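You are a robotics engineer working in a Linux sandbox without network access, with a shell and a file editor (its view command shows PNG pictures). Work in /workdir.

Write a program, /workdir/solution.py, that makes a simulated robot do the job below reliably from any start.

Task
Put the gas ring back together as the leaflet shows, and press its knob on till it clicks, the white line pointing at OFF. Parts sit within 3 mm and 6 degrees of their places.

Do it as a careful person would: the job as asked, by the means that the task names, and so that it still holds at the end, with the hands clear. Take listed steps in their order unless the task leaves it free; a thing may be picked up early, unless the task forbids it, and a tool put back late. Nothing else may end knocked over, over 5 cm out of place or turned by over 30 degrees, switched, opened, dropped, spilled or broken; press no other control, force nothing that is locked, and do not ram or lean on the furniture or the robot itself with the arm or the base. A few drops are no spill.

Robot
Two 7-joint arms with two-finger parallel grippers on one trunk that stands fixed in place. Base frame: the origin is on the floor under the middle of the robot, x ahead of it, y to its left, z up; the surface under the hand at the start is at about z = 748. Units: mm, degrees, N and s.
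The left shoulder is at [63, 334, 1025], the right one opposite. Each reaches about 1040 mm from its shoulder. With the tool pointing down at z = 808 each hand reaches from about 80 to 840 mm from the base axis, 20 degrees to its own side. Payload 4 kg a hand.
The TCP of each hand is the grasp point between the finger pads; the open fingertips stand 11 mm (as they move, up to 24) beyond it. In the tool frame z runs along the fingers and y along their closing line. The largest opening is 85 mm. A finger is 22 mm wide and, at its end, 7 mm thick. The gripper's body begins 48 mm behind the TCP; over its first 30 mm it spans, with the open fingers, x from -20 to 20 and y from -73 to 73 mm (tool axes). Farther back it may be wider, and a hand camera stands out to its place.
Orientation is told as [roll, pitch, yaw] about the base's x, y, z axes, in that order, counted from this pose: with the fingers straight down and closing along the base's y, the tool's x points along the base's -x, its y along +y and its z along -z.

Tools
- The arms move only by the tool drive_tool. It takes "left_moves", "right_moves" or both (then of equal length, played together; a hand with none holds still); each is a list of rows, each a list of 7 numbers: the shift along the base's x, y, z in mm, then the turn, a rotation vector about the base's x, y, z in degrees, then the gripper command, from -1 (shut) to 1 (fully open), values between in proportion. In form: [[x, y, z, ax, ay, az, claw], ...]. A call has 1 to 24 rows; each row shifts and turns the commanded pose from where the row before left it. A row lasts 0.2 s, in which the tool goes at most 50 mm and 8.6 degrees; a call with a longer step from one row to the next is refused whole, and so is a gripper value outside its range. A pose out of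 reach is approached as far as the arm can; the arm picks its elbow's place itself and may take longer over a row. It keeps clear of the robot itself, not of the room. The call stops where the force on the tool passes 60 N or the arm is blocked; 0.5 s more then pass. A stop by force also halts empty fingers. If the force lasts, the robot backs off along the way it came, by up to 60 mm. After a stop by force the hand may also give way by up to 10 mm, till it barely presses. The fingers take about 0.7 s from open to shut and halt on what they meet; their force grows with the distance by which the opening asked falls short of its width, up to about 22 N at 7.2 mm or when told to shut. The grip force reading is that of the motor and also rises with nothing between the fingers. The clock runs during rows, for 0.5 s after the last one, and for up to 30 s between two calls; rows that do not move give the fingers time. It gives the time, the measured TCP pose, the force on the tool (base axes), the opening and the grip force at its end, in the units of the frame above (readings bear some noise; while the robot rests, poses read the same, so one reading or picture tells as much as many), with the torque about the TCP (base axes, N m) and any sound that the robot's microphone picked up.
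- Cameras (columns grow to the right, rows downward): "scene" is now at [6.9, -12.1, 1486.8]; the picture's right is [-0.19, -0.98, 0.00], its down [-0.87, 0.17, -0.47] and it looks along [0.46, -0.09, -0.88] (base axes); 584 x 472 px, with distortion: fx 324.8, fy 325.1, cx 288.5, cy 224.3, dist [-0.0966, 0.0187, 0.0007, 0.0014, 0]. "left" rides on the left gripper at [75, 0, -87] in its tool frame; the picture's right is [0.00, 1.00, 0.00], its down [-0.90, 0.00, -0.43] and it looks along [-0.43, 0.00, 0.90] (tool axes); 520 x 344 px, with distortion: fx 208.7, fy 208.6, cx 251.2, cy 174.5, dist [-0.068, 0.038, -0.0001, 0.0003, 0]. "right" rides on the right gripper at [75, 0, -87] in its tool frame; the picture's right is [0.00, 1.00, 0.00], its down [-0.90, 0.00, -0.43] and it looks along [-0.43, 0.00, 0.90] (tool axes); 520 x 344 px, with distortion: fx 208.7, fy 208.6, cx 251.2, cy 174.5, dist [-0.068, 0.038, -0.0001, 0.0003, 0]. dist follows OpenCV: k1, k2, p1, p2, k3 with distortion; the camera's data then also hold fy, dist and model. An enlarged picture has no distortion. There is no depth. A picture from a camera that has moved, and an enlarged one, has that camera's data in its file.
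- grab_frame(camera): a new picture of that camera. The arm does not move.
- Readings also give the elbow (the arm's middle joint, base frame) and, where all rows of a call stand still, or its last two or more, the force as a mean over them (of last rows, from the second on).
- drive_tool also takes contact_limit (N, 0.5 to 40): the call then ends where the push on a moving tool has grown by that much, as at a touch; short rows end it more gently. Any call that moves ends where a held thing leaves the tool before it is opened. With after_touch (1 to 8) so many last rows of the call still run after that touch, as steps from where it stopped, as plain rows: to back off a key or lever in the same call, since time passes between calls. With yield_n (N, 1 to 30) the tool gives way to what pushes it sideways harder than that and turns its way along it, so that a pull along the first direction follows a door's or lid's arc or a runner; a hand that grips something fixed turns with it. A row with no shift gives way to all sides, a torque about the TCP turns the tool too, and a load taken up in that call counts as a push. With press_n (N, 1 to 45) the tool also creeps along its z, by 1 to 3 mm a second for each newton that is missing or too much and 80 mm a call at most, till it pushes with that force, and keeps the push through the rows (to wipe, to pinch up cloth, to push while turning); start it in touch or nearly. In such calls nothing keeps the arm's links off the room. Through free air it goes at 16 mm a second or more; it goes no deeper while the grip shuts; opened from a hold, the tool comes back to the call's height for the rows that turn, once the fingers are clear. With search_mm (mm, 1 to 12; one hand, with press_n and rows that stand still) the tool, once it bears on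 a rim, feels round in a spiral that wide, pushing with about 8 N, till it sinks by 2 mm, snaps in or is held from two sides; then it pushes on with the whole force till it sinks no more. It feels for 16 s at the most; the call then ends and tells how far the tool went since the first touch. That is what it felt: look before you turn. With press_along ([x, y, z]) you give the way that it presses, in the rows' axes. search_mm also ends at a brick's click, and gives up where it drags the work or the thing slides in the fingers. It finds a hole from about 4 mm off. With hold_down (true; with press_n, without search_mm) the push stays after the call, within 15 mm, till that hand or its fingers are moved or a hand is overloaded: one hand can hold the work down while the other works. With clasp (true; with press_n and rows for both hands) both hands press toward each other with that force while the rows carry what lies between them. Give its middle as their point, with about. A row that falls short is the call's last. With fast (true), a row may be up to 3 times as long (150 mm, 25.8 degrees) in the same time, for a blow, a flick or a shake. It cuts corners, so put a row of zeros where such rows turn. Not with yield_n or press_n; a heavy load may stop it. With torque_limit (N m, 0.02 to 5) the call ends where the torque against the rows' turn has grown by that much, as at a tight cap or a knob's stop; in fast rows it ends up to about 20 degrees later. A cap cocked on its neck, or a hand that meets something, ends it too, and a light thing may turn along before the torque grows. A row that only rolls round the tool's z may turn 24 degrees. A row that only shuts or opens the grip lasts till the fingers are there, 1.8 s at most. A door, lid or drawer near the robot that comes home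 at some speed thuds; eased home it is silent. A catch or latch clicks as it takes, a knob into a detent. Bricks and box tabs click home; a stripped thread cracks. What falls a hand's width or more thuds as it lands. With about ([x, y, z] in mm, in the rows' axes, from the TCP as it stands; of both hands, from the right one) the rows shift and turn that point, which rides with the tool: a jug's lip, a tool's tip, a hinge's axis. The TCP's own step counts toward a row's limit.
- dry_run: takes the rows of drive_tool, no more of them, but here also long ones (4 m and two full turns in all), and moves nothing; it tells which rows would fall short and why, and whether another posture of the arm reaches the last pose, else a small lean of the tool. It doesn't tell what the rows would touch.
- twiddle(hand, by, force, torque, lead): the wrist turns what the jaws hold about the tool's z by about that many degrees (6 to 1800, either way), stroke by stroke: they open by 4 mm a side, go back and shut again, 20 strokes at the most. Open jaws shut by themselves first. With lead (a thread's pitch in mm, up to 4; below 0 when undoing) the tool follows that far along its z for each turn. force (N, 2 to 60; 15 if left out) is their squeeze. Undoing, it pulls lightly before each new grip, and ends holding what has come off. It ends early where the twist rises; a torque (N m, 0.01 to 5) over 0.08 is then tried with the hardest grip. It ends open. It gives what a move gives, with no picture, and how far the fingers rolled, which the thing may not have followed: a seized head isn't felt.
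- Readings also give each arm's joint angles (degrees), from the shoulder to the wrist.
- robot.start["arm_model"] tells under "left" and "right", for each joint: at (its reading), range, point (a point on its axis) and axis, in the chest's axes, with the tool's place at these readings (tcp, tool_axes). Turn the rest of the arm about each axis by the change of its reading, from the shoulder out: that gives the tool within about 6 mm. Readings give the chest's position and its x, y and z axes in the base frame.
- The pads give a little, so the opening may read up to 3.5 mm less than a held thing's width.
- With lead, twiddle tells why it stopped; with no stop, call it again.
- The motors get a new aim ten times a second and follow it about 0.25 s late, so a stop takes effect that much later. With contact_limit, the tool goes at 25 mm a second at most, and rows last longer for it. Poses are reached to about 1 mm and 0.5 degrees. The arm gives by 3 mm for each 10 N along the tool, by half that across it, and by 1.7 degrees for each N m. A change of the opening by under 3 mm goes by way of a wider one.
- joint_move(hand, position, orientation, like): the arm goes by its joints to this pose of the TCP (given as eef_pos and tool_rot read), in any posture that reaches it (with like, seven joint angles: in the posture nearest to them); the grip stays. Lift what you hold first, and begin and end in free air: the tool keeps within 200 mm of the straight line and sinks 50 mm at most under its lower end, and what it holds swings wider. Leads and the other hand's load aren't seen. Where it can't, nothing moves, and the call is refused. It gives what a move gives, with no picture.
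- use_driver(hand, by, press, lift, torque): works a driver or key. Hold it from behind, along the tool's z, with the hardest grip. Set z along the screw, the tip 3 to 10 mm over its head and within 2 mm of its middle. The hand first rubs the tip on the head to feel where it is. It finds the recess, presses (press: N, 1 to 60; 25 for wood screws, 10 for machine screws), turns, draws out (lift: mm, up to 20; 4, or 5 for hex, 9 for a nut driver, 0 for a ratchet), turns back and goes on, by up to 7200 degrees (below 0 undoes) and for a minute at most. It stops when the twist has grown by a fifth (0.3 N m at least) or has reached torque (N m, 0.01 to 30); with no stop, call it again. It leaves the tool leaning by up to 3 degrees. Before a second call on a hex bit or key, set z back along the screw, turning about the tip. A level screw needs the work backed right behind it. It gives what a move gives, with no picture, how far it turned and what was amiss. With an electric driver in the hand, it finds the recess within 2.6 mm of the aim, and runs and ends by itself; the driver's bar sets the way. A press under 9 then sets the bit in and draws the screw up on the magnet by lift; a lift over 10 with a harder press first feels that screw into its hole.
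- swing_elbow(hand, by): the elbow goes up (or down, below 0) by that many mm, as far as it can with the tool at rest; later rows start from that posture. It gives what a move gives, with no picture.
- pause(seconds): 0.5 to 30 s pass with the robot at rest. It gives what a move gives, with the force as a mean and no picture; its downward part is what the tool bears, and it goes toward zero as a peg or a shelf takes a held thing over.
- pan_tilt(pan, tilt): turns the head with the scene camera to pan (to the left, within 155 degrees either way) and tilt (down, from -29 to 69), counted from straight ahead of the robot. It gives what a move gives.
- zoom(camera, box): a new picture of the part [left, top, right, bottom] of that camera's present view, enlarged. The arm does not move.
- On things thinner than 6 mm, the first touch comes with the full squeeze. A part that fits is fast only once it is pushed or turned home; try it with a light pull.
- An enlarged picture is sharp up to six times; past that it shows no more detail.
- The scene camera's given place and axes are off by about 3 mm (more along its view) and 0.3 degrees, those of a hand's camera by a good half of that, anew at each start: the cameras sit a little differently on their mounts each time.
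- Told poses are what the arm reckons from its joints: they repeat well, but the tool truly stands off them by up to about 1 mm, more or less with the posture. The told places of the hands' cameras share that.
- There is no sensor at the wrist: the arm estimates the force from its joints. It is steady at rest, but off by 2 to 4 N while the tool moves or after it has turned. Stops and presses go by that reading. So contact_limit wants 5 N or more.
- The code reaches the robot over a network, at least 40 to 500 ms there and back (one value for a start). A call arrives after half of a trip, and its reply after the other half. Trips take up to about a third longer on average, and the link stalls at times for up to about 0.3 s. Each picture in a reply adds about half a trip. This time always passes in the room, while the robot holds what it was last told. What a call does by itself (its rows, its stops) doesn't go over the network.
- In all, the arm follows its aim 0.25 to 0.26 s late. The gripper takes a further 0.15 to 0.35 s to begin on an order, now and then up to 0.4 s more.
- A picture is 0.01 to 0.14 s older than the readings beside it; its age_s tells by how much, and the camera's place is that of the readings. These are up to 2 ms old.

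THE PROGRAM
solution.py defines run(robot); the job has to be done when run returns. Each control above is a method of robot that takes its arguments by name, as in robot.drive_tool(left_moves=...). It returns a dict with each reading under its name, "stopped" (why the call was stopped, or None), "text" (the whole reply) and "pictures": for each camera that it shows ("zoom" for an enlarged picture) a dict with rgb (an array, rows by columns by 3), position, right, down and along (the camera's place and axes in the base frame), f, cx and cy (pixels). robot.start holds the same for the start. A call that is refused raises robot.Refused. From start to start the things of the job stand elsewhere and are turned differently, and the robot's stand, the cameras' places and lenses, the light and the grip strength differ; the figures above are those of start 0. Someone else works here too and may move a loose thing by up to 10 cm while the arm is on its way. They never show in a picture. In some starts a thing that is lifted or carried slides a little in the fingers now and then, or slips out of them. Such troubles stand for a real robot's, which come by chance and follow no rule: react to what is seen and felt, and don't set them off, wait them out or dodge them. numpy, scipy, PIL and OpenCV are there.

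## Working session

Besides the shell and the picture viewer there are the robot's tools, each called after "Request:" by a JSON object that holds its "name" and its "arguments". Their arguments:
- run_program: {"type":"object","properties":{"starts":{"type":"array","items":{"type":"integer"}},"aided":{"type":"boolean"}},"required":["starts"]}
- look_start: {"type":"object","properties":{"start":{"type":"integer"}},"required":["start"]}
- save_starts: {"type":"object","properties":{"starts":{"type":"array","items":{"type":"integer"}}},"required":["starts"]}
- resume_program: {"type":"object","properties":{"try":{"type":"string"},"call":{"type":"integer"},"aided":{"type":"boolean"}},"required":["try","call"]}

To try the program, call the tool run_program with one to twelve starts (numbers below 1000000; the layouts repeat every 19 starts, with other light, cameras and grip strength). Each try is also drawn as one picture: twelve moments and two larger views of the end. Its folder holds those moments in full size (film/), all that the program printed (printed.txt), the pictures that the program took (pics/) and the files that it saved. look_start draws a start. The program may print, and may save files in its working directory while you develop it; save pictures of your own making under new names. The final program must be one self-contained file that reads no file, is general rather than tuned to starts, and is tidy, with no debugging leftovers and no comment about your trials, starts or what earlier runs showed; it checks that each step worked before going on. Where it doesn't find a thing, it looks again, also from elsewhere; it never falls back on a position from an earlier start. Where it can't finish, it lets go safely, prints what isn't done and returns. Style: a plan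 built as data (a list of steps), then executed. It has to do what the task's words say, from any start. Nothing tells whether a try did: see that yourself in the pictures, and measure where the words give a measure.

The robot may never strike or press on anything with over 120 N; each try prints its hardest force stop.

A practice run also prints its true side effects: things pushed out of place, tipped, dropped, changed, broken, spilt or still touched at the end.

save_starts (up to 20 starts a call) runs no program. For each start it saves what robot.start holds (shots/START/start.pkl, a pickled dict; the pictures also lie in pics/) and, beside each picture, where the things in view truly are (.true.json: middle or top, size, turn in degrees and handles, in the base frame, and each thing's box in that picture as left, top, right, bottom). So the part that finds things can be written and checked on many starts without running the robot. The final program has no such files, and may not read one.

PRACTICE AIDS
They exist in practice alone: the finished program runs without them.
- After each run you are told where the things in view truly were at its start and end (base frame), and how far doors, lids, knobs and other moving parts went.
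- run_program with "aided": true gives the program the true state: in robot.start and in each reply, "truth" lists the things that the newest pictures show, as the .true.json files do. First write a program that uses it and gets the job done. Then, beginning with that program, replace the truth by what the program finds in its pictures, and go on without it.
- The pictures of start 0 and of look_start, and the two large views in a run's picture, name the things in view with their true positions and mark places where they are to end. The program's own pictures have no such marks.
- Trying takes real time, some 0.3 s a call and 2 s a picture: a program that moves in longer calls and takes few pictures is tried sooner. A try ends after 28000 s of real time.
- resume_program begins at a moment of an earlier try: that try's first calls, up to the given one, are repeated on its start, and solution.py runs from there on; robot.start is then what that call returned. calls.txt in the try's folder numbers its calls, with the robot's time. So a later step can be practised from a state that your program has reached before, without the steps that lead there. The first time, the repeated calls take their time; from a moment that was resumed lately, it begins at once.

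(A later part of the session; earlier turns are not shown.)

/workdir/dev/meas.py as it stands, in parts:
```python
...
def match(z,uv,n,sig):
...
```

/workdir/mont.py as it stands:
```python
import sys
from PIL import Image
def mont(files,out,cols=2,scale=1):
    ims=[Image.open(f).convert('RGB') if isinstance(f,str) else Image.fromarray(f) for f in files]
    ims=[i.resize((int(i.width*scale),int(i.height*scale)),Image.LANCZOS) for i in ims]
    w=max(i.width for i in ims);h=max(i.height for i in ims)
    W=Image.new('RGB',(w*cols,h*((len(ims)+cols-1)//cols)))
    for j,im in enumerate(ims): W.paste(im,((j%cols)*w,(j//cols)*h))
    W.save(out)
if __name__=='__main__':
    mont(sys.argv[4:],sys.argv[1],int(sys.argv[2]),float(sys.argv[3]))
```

View /workdir/runs/009_start3/film.png

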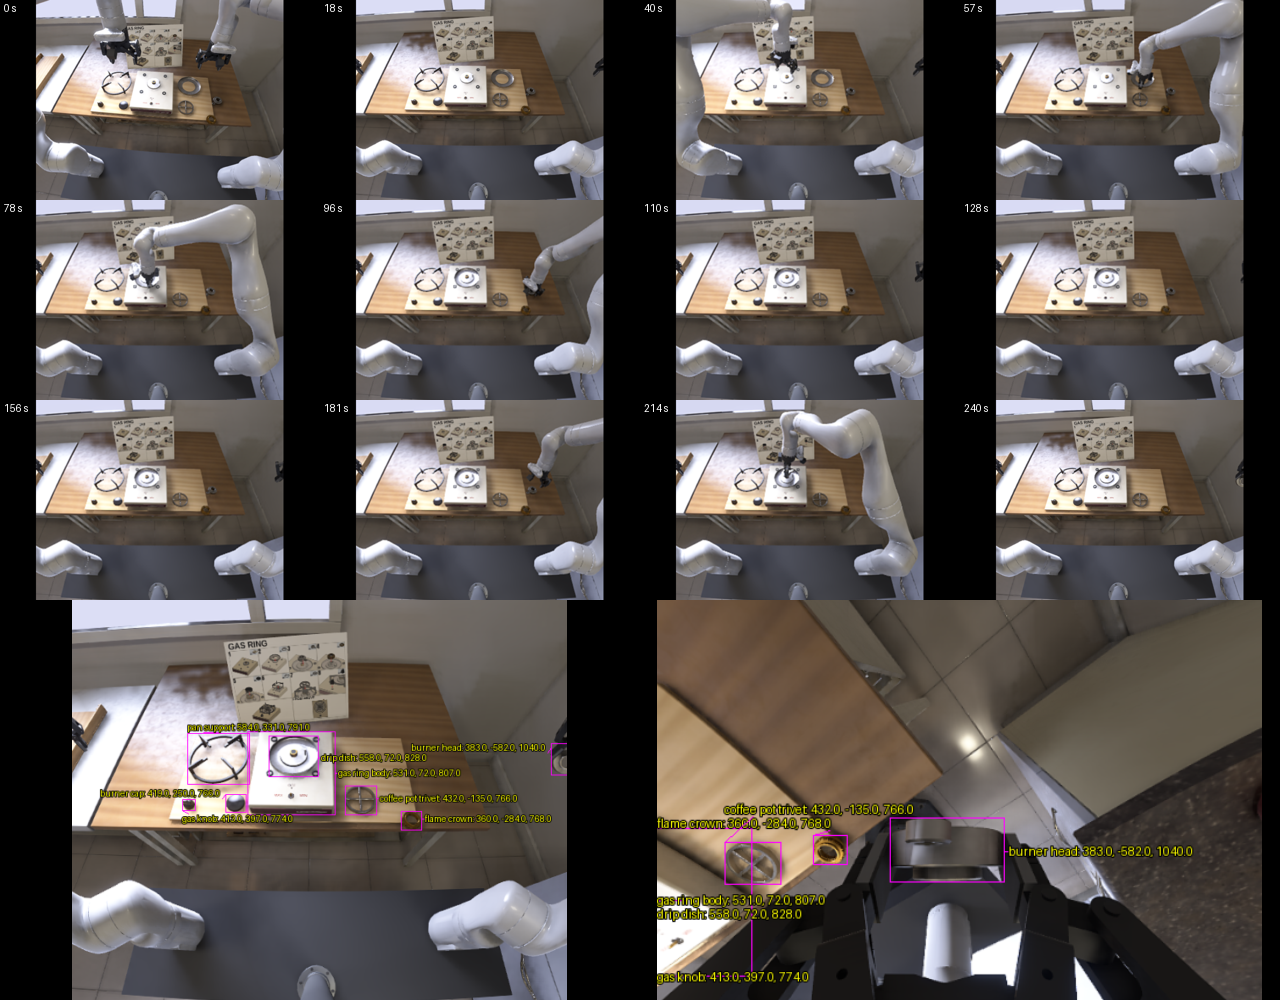

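```bash
cd /workdir && cat > /tmp/ac.py <<'E'
import re,numpy as np,glob
np.set_printoptions(precision=2,suppress=True)
for f in ['runs/009_start1/log.txt','runs/009_start2/log.txt','runs/009_start3/log.txt']:
  for side in 'lr':
    seqs=[[]]
    for l in open(f):
        m=re.match(r'\[ *[\d.]+\] '+side+r' (\d+) (.*?)at \[(.*?)\] err \[(.*?)\] \[(.*?)\]',l)
        if not m: continue
        e=np.array((m[4]+' '+m[5]).split(),float)
        if 'stopped' in l or 'press' in l or abs(e).max()>5: seqs.append([]); continue
        seqs[-1].append(e)
    seqs=[np.array(s) for s in seqs if len(s)>4]
    if not seqs: continue
    E=np.vstack(seqs); P=np.vstack([s[1:]*s[:-1] for s in seqs]); C=np.vstack([np.cumsum(s,0)-np.cumsum(s,0).mean(0) for s in seqs])
    print(f,side,len(E),'sd',E.std(0),'rho',P.mean(0)/E.var(0),'cum sd',C.std(0))
E
python /tmp/ac.py; python mont.py /tmp/m.jpg 3 0.8 runs/009_start3/dbg/v05[3-7]*.jpg runs/009_start3/dbg/v06[1-3]*.jpg runs/009_start1/dbg/v039*.jpg
```

```text
runs/009_start1/log.txt l 16 sd [0.55 0.53 0.48 0.07 0.2  0.17] rho [-0.42  0.27 -0.22 -0.14  0.13 -0.42] cum sd [0.45 0.55 0.4  0.06 0.22 0.16]
runs/009_start1/log.txt r 83 sd [0.49 0.41 0.53 0.16 0.13 0.16] rho [-0.49 -0.32 -0.44 -0.42 -0.33 -0.37] cum sd [0.44 0.44 0.45 0.15 0.23 0.13]
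runs/009_start2/log.txt l 64 sd [0.47 0.61 0.68 0.16 0.16 0.17] rho [-0.42 -0.37 -0.34 -0.2  -0.22 -0.49] cum sd [1.1  0.96 0.75 0.21 0.27 0.16]
runs/009_start2/log.txt r 56 sd [0.48 0.46 0.78 0.13 0.15 0.14] rho [-0.32 -0.27 -0.3  -0.35 -0.23 -0.22] cum sd [1.13 0.68 0.66 0.2  0.2  0.14]
runs/009_start3/log.txt r 41 sd [0.61 0.52 0.71 0.11 0.16 0.16] rho [-0.21 -0.41 -0.39 -0.26 -0.31 -0.16] cum sd [0.51 0.37 0.55 0.09 0.12 0.14]
```

View /tmp/m.jpg

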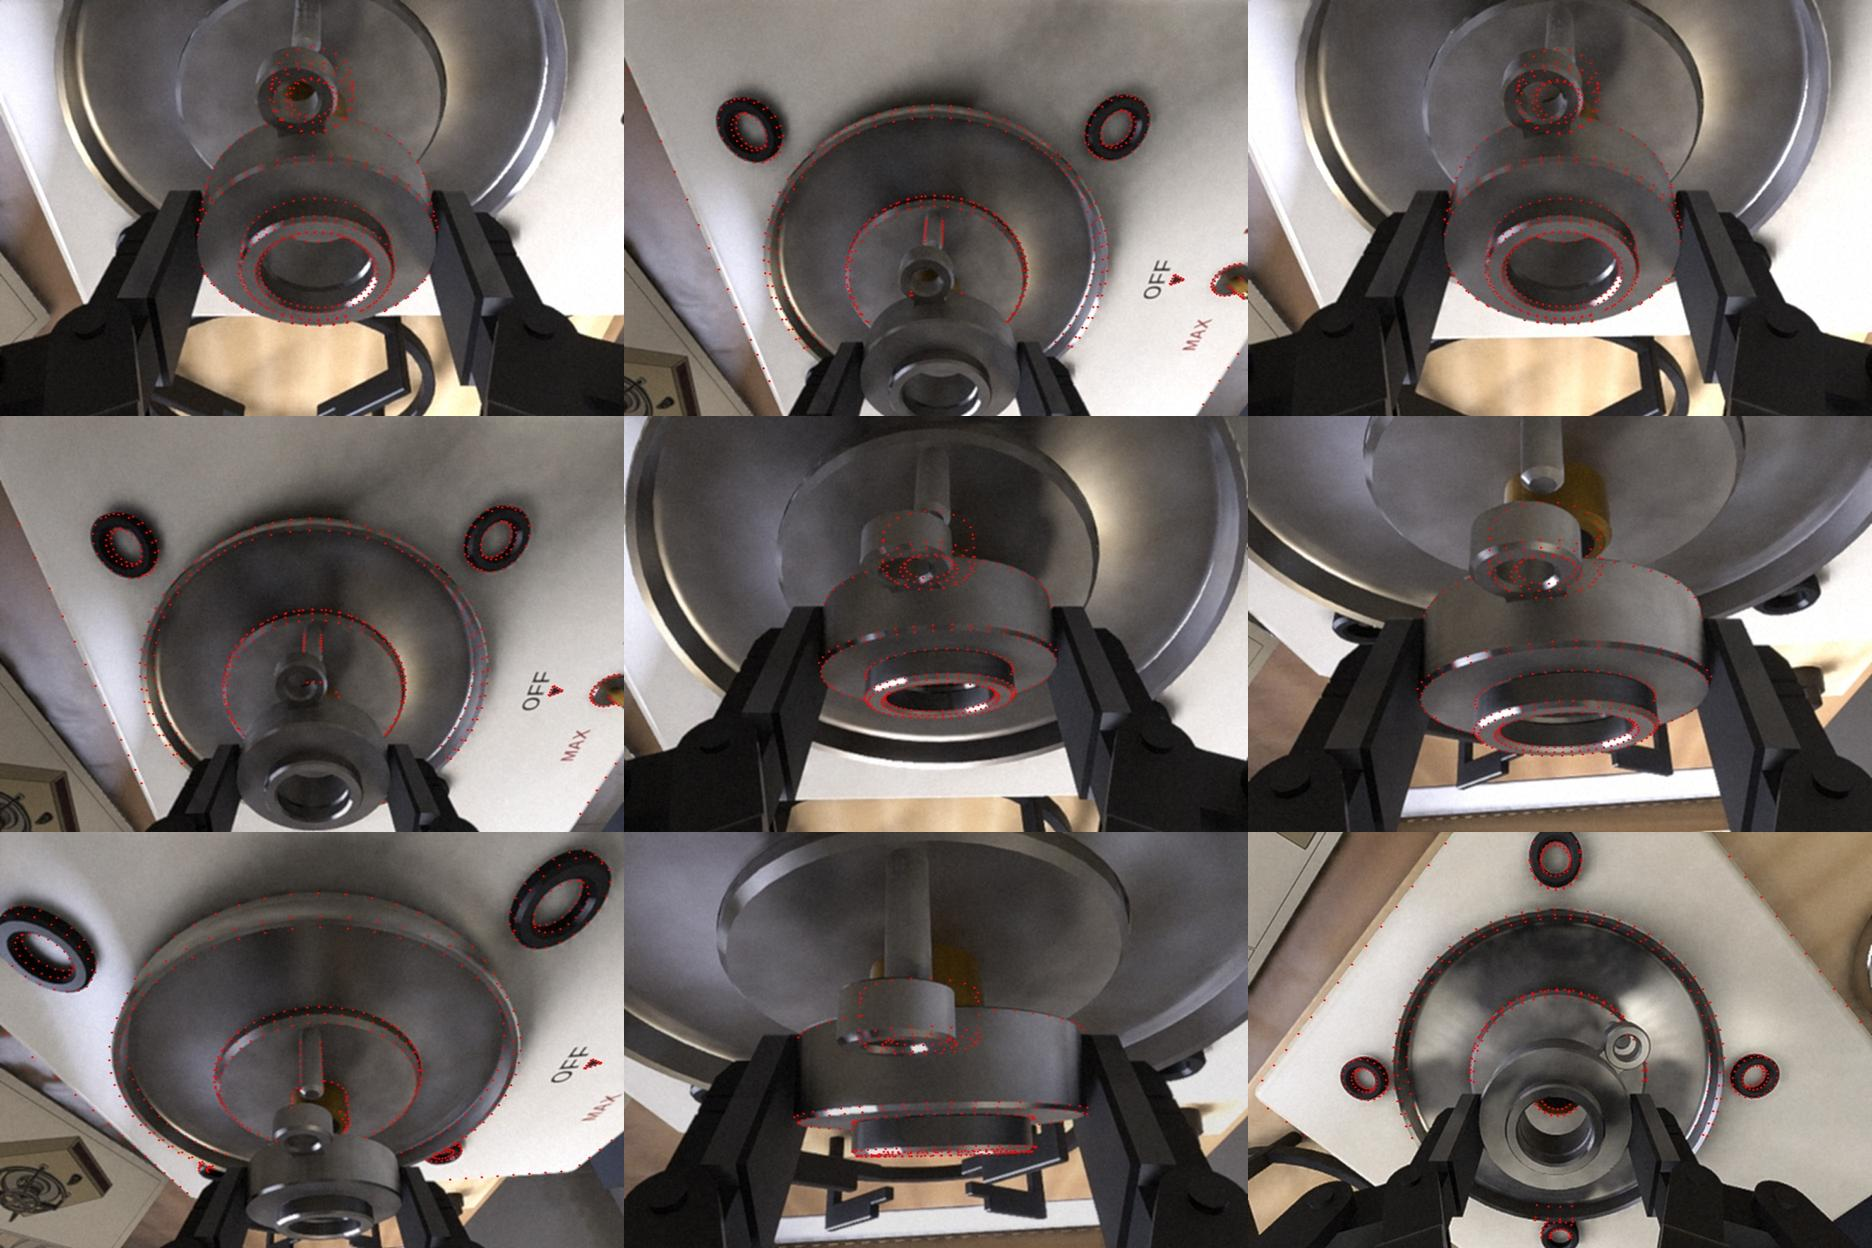

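```bash
cd /workdir && grep -E 'locate_knob' runs/009_start1/log.txt | cut -c1-150; grep -E 'misfit|SETBACK|MOVE' runs/009_start2/log.txt | sed -E 's/ +/ /g' | cut -c1-200 | head -50; grep -h -o -E '\] [lr] [0-9]+ .*' runs/009_start[23]/log.txt | sed -E 's/err.* q / q /; s/ +/ /g' | awk 'NR%9==0' | cut -c1-120
```

```text
[  12.4]   see v011_locate_knob match 0.87 seen 1.00 [381.   185.99 755.31] yaw 135.3 tilt 0.2 d [ 6.    5.14 -1.69] [ -0.18  -0.18 135.26]
[ 219.1]   see v099_locate_knob match 0.81 seen 1.00 [378.16 183.84 761.56] yaw 135.3 tilt 0.1 d [-0.55  1.4   6.26] [0.02 0.25 0.04]
[ 254.9]   see v114_locate_knob match 0.52 seen 0.79 [660.94  32.78 760.16] yaw 113.3 tilt 47.7 d [-18.23  -6.74   3.16] [ 45.82  32.23 105.74]
[ 269.8]   see v115_locate_knob match 0.44 seen 1.00 [667.78  43.32 772.44] yaw 111.8 tilt 70.2 d [ 6.84 10.54 12.27] [-2.7  22.39 -0.44]
[ 37.8] MOVE drip dish right gripcost 0.0 w 4.3 pick [ 500.97 -156.17 784.56] -105.0 [0.4 0.16 0. ] strain 0.8 crowd 0.0 place -74.00820072799456 [ 0.01 -0.16 -0. ] strain 0.9 crowd 1.7 cpu 0.3
[ 57.7] misfit place drip dish [ 0.43 14.5 0.14 0. ]
[ 59.2] misfit place drip dish [ 0.49 13.25 0.12 0. ]
[ 60.6] misfit place drip dish [ 0.55 11.05 0.24 0. ]
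[ 62.1] misfit place drip dish [ 0.66 10.53 0.4 0. ]
[ 65.0] misfit place drip dish [ 0.18 -0.05 0.44 0. ]
[ 69.5] misfit check drip dish [ 1.37 -1.6 0.55 0. ]
[ 69.5] MOVE burner head right gripcost 1.3 w 57.1 pick [ 457.84 -335.49 779.16] 47.372872761687674 [31.63 -6.55 0. ] strain 1.1 crowd 0.0 place 135.6719905149705 [7.26 6.92 0. ] strain 1.1 crowd 2.1 
[ 94.8] misfit place burner head [ 0.42 34.9 0.32 0.04]
[ 96.4] misfit place burner head [ 0.4 33.42 0.47 0.11]
[ 97.8] misfit place burner head [ 0.43 31.01 0.35 0.01]
[ 99.3] misfit place burner head [ 0.62 30.91 0.29 0.03]
[ 105.0] misfit place burner head [0.22 1.37 0.4 0.21]
[ 109.8] misfit check burner head [0.13 1.22 0.21 0.04]
[ 109.8] MOVE flame crown right gripcost 0.0 w 58.1 pick [ 363.97 -299.6 778.69] 180.0 [0.79 0.3 0. ] strain 0.8 crowd 0.0 place -134.37922777747895 [-0.28 -0.33 -0. ] strain 1.0 crowd 2.7 cpu 0.4
[ 129.1] misfit place flame crown [ 0.46 13.28 0.25 0. ]
[ 130.6] misfit place flame crown [ 0.85 10.93 0.1 0. ]
[ 132.0] misfit place flame crown [0.34 9.35 0.12 0. ]
[ 134.7] misfit place flame crown [0.65 0.55 0.17 0. ]
[ 139.0] misfit check flame crown [0.66 0.77 0.18 0. ]
[ 144.5] MOVE burner cap left gripcost 1.3 w 56.9 pick [335.33 419.8 782.31] -105.00577351896841 [-9.33 2.43 0. ] strain 0.6 crowd 0.0 place 75.56551778445872 [ 9.81 -2.79 0. ] strain 1.0 crowd 2.5 cp
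[ 165.6] misfit place burner cap [ 0.42 12.72 0.41 0. ]
[ 167.0] misfit place burner cap [ 0.49 12.19 0.25 0. ]
[ 168.4] misfit place burner cap [0.69 9.08 0.37 0. ]
[ 169.9] misfit place burner cap [0.39 8.72 0.19 0. ]
[ 172.5] misfit place burner cap [0.62 1.67 1.47 0. ]
[ 177.7] misfit check burner cap [0.46 1.33 0.75 0. ]
[ 177.7] MOVE pan support left gripcost 0.0 w 68.9 pick [506.64 412.52 824.28] -144.7312018931202 [0.38 0.11 0. ] strain 0.8 crowd 0.0 place -133.79231973084492 [-0.65 0.37 0. ] strain 0.9 crowd 2.0 c
[ 198.2] misfit place pan support [ 1.06 10.44 0.32 0.45]
[ 199.6] misfit place pan support [0.18 9.57 0.05 0.05]
[ 202.3] misfit place pan support [ 0.62 -0.31 0.62 0.09]
[ 206.9] misfit check pan support [0.92 0.32 0.81 0.23]
[ 211.7] MOVE trivet right gripcost 0.0 w 6.0 pick [ 382.92 -151.41 784.81] -178.89702291589788 [0.69 0.05 0. ] strain 0.6 crowd 0.0 place -178.98162581883147 [0.44 0.72 0. ] strain 1.0 crowd 0.7 cpu 
[ 229.2] misfit place trivet [ 0.3 15.3 0.61 0.24]
[ 232.7] misfit place trivet [0.97 0.62 0.46 0.37]
[ 237.0] misfit check trivet [1.01 0.59 0.67 0.53]
[ 242.2] MOVE knob left gripcost 0.0 w 10.8 pick [379.66 336.73 802.92] -153.39613352845464 [0.34 0.16 0. ] strain 0.5 crowd 0.0 place 0.5570789680718955 [-0.02 -0.14 -0. ] strain 2.5 crowd 1.4 cpu 0.
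[ 262.8] SETBACK the gas ring is not where it was
[ 282.2] MOVE knob left gripcost 0.0 w 10.8 pick [380.46 337.31 801.77] -152.5167781021777 [0.35 0.11 0. ] strain 0.5 crowd 0.0 place 0.9428982661222837 [ 0.01 -0.02 0. ] strain 2.5 crowd 1.4 cpu 0.1
[ 308.5] SETBACK the gas ring is not where it was
[ 327.9] MOVE knob left gripcost 0.0 w 10.8 pick [381.09 335.84 802.02] -153.9080957048824 [0.31 0.21 0. ] strain 0.6 crowd 0.0 place 0.9710599899679312 [ 0. -0.03 0. ] strain 2.5 crowd 1.4 cpu 0.1
[ 353.9] SETBACK the gas ring is not where it was
] r 1 at [ 499.38 -157.35 789.3 ] q [11, 40, -14, 104, 13, 34, 43] tw 54 
] r 3 at [450.16 36.01 861.24] q [28, 42, -24, 86, 18, 53, 50] tw 64 
] r 1 at [525.75 56.88 887.59] q [37, 49, 5, 61, -15, 73, -73] tw -79 
] r 9 {'contact_limit': 10} at [ 364.49 -299.91 783.7 ] q [7, 29, 2, 133, -4, 18, -1] tw -7 
] r 3 at [523.47 57.96 880.49] q [36, 48, -9, 64, 7, 68, 0] tw 5 
] l 32 at [522.98 53.36 905.01] q [17, 46, -38, 75, 36, 75, 46] tw -68 
] l 23 at [506.32 412.19 884.21] q [-15, 30, -7, 99, 5, 51, -29] tw 25 
] l 1 at [474.65 107.44 884.68] q [22, 32, -10, 95, 6, 53, -79] tw 74 
] r 17 at [506.68 58.59 926.74] q [37, 45, -6, 62, 3, 74, -42] tw -40 
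] l 9 {'contact_limit': 10} at [381.9 337.85 799.45] q [-6, 28, -5, 129, 5, 23, -30] tw 26 
] l 12 at [ 380.44 580.46 1049.78] q [-35, 14, 4, 90, -1, 77, 1] tw 0 
] l 13 {'contact_limit': 8} at [382.2 336.29 800.08] q [-9, 28, -10, 129, 14, 24, -38] tw 26 
] l 1 at [382.7 336.13 800.62] q [-10, 28, -12, 128, 14, 25, -38] tw 25 
] r 2 at [ 527.43 -144.47 824.7 ] q [7, 43, -24, 92, 22, 49, 36] tw 53 
] r 9 {'contact_limit': 8} at [483.36 54.89 853.01] q [26, 48, -31, 77, 28, 60, 43] tw 61 
] r 3 at [ 499.34 -343.41 794.44] q [-14, 39, -26, 113, 46, 34, 84] tw 125 
] r 37 at [ 499.52 -335.43 896.46] q [-21, 28, -35, 108, 33, 48, 97] tw 124 {'stopped in row 7 (right hand)': 'the held 
] r 24 {'contact_limit': 8} at [557.72 72.12 866.23] q [40, 50, 11, 64, -18, 63, -118] tw -128 {'stopped in row 20 (righ
```

```bash
cd /workdir && python mont.py /tmp/m.jpg 3 0.7 runs/009_start1/dbg/v114*.jpg runs/009_start1/dbg/v115*.jpg runs/009_start1/dbg/v109*.jpg runs/009_start2/dbg/v099*.jpg runs/009_start2/dbg/v100*.jpg runs/009_start1/dbg/v110*.jpg; grep -h "joints allow" -r runs/*/printed.txt runs/*/log.txt 2>/dev/null | head -3 | cut -c1-400
```

```text
left joints allow a turn about the tool's z of: [80.0, -360.0]
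head pan, tilt: [6.9, 61.7] dict_keys(['stopped', 'text', 't', 'left_eef_pos', 'left_tool_rot', 'left_wrist_force', 'left_torque', 'left_grip_width', 'left_grip_force', 'left_joint angles', 'left_elbow', 'right_eef_pos', 'right_tool_rot', 'right_wrist_force', 'right_torque', 'right_grip_width', 'right_grip_force', 'right_joint angles', 'right_elbow', "left joints allow a turn about the tool's z of
```

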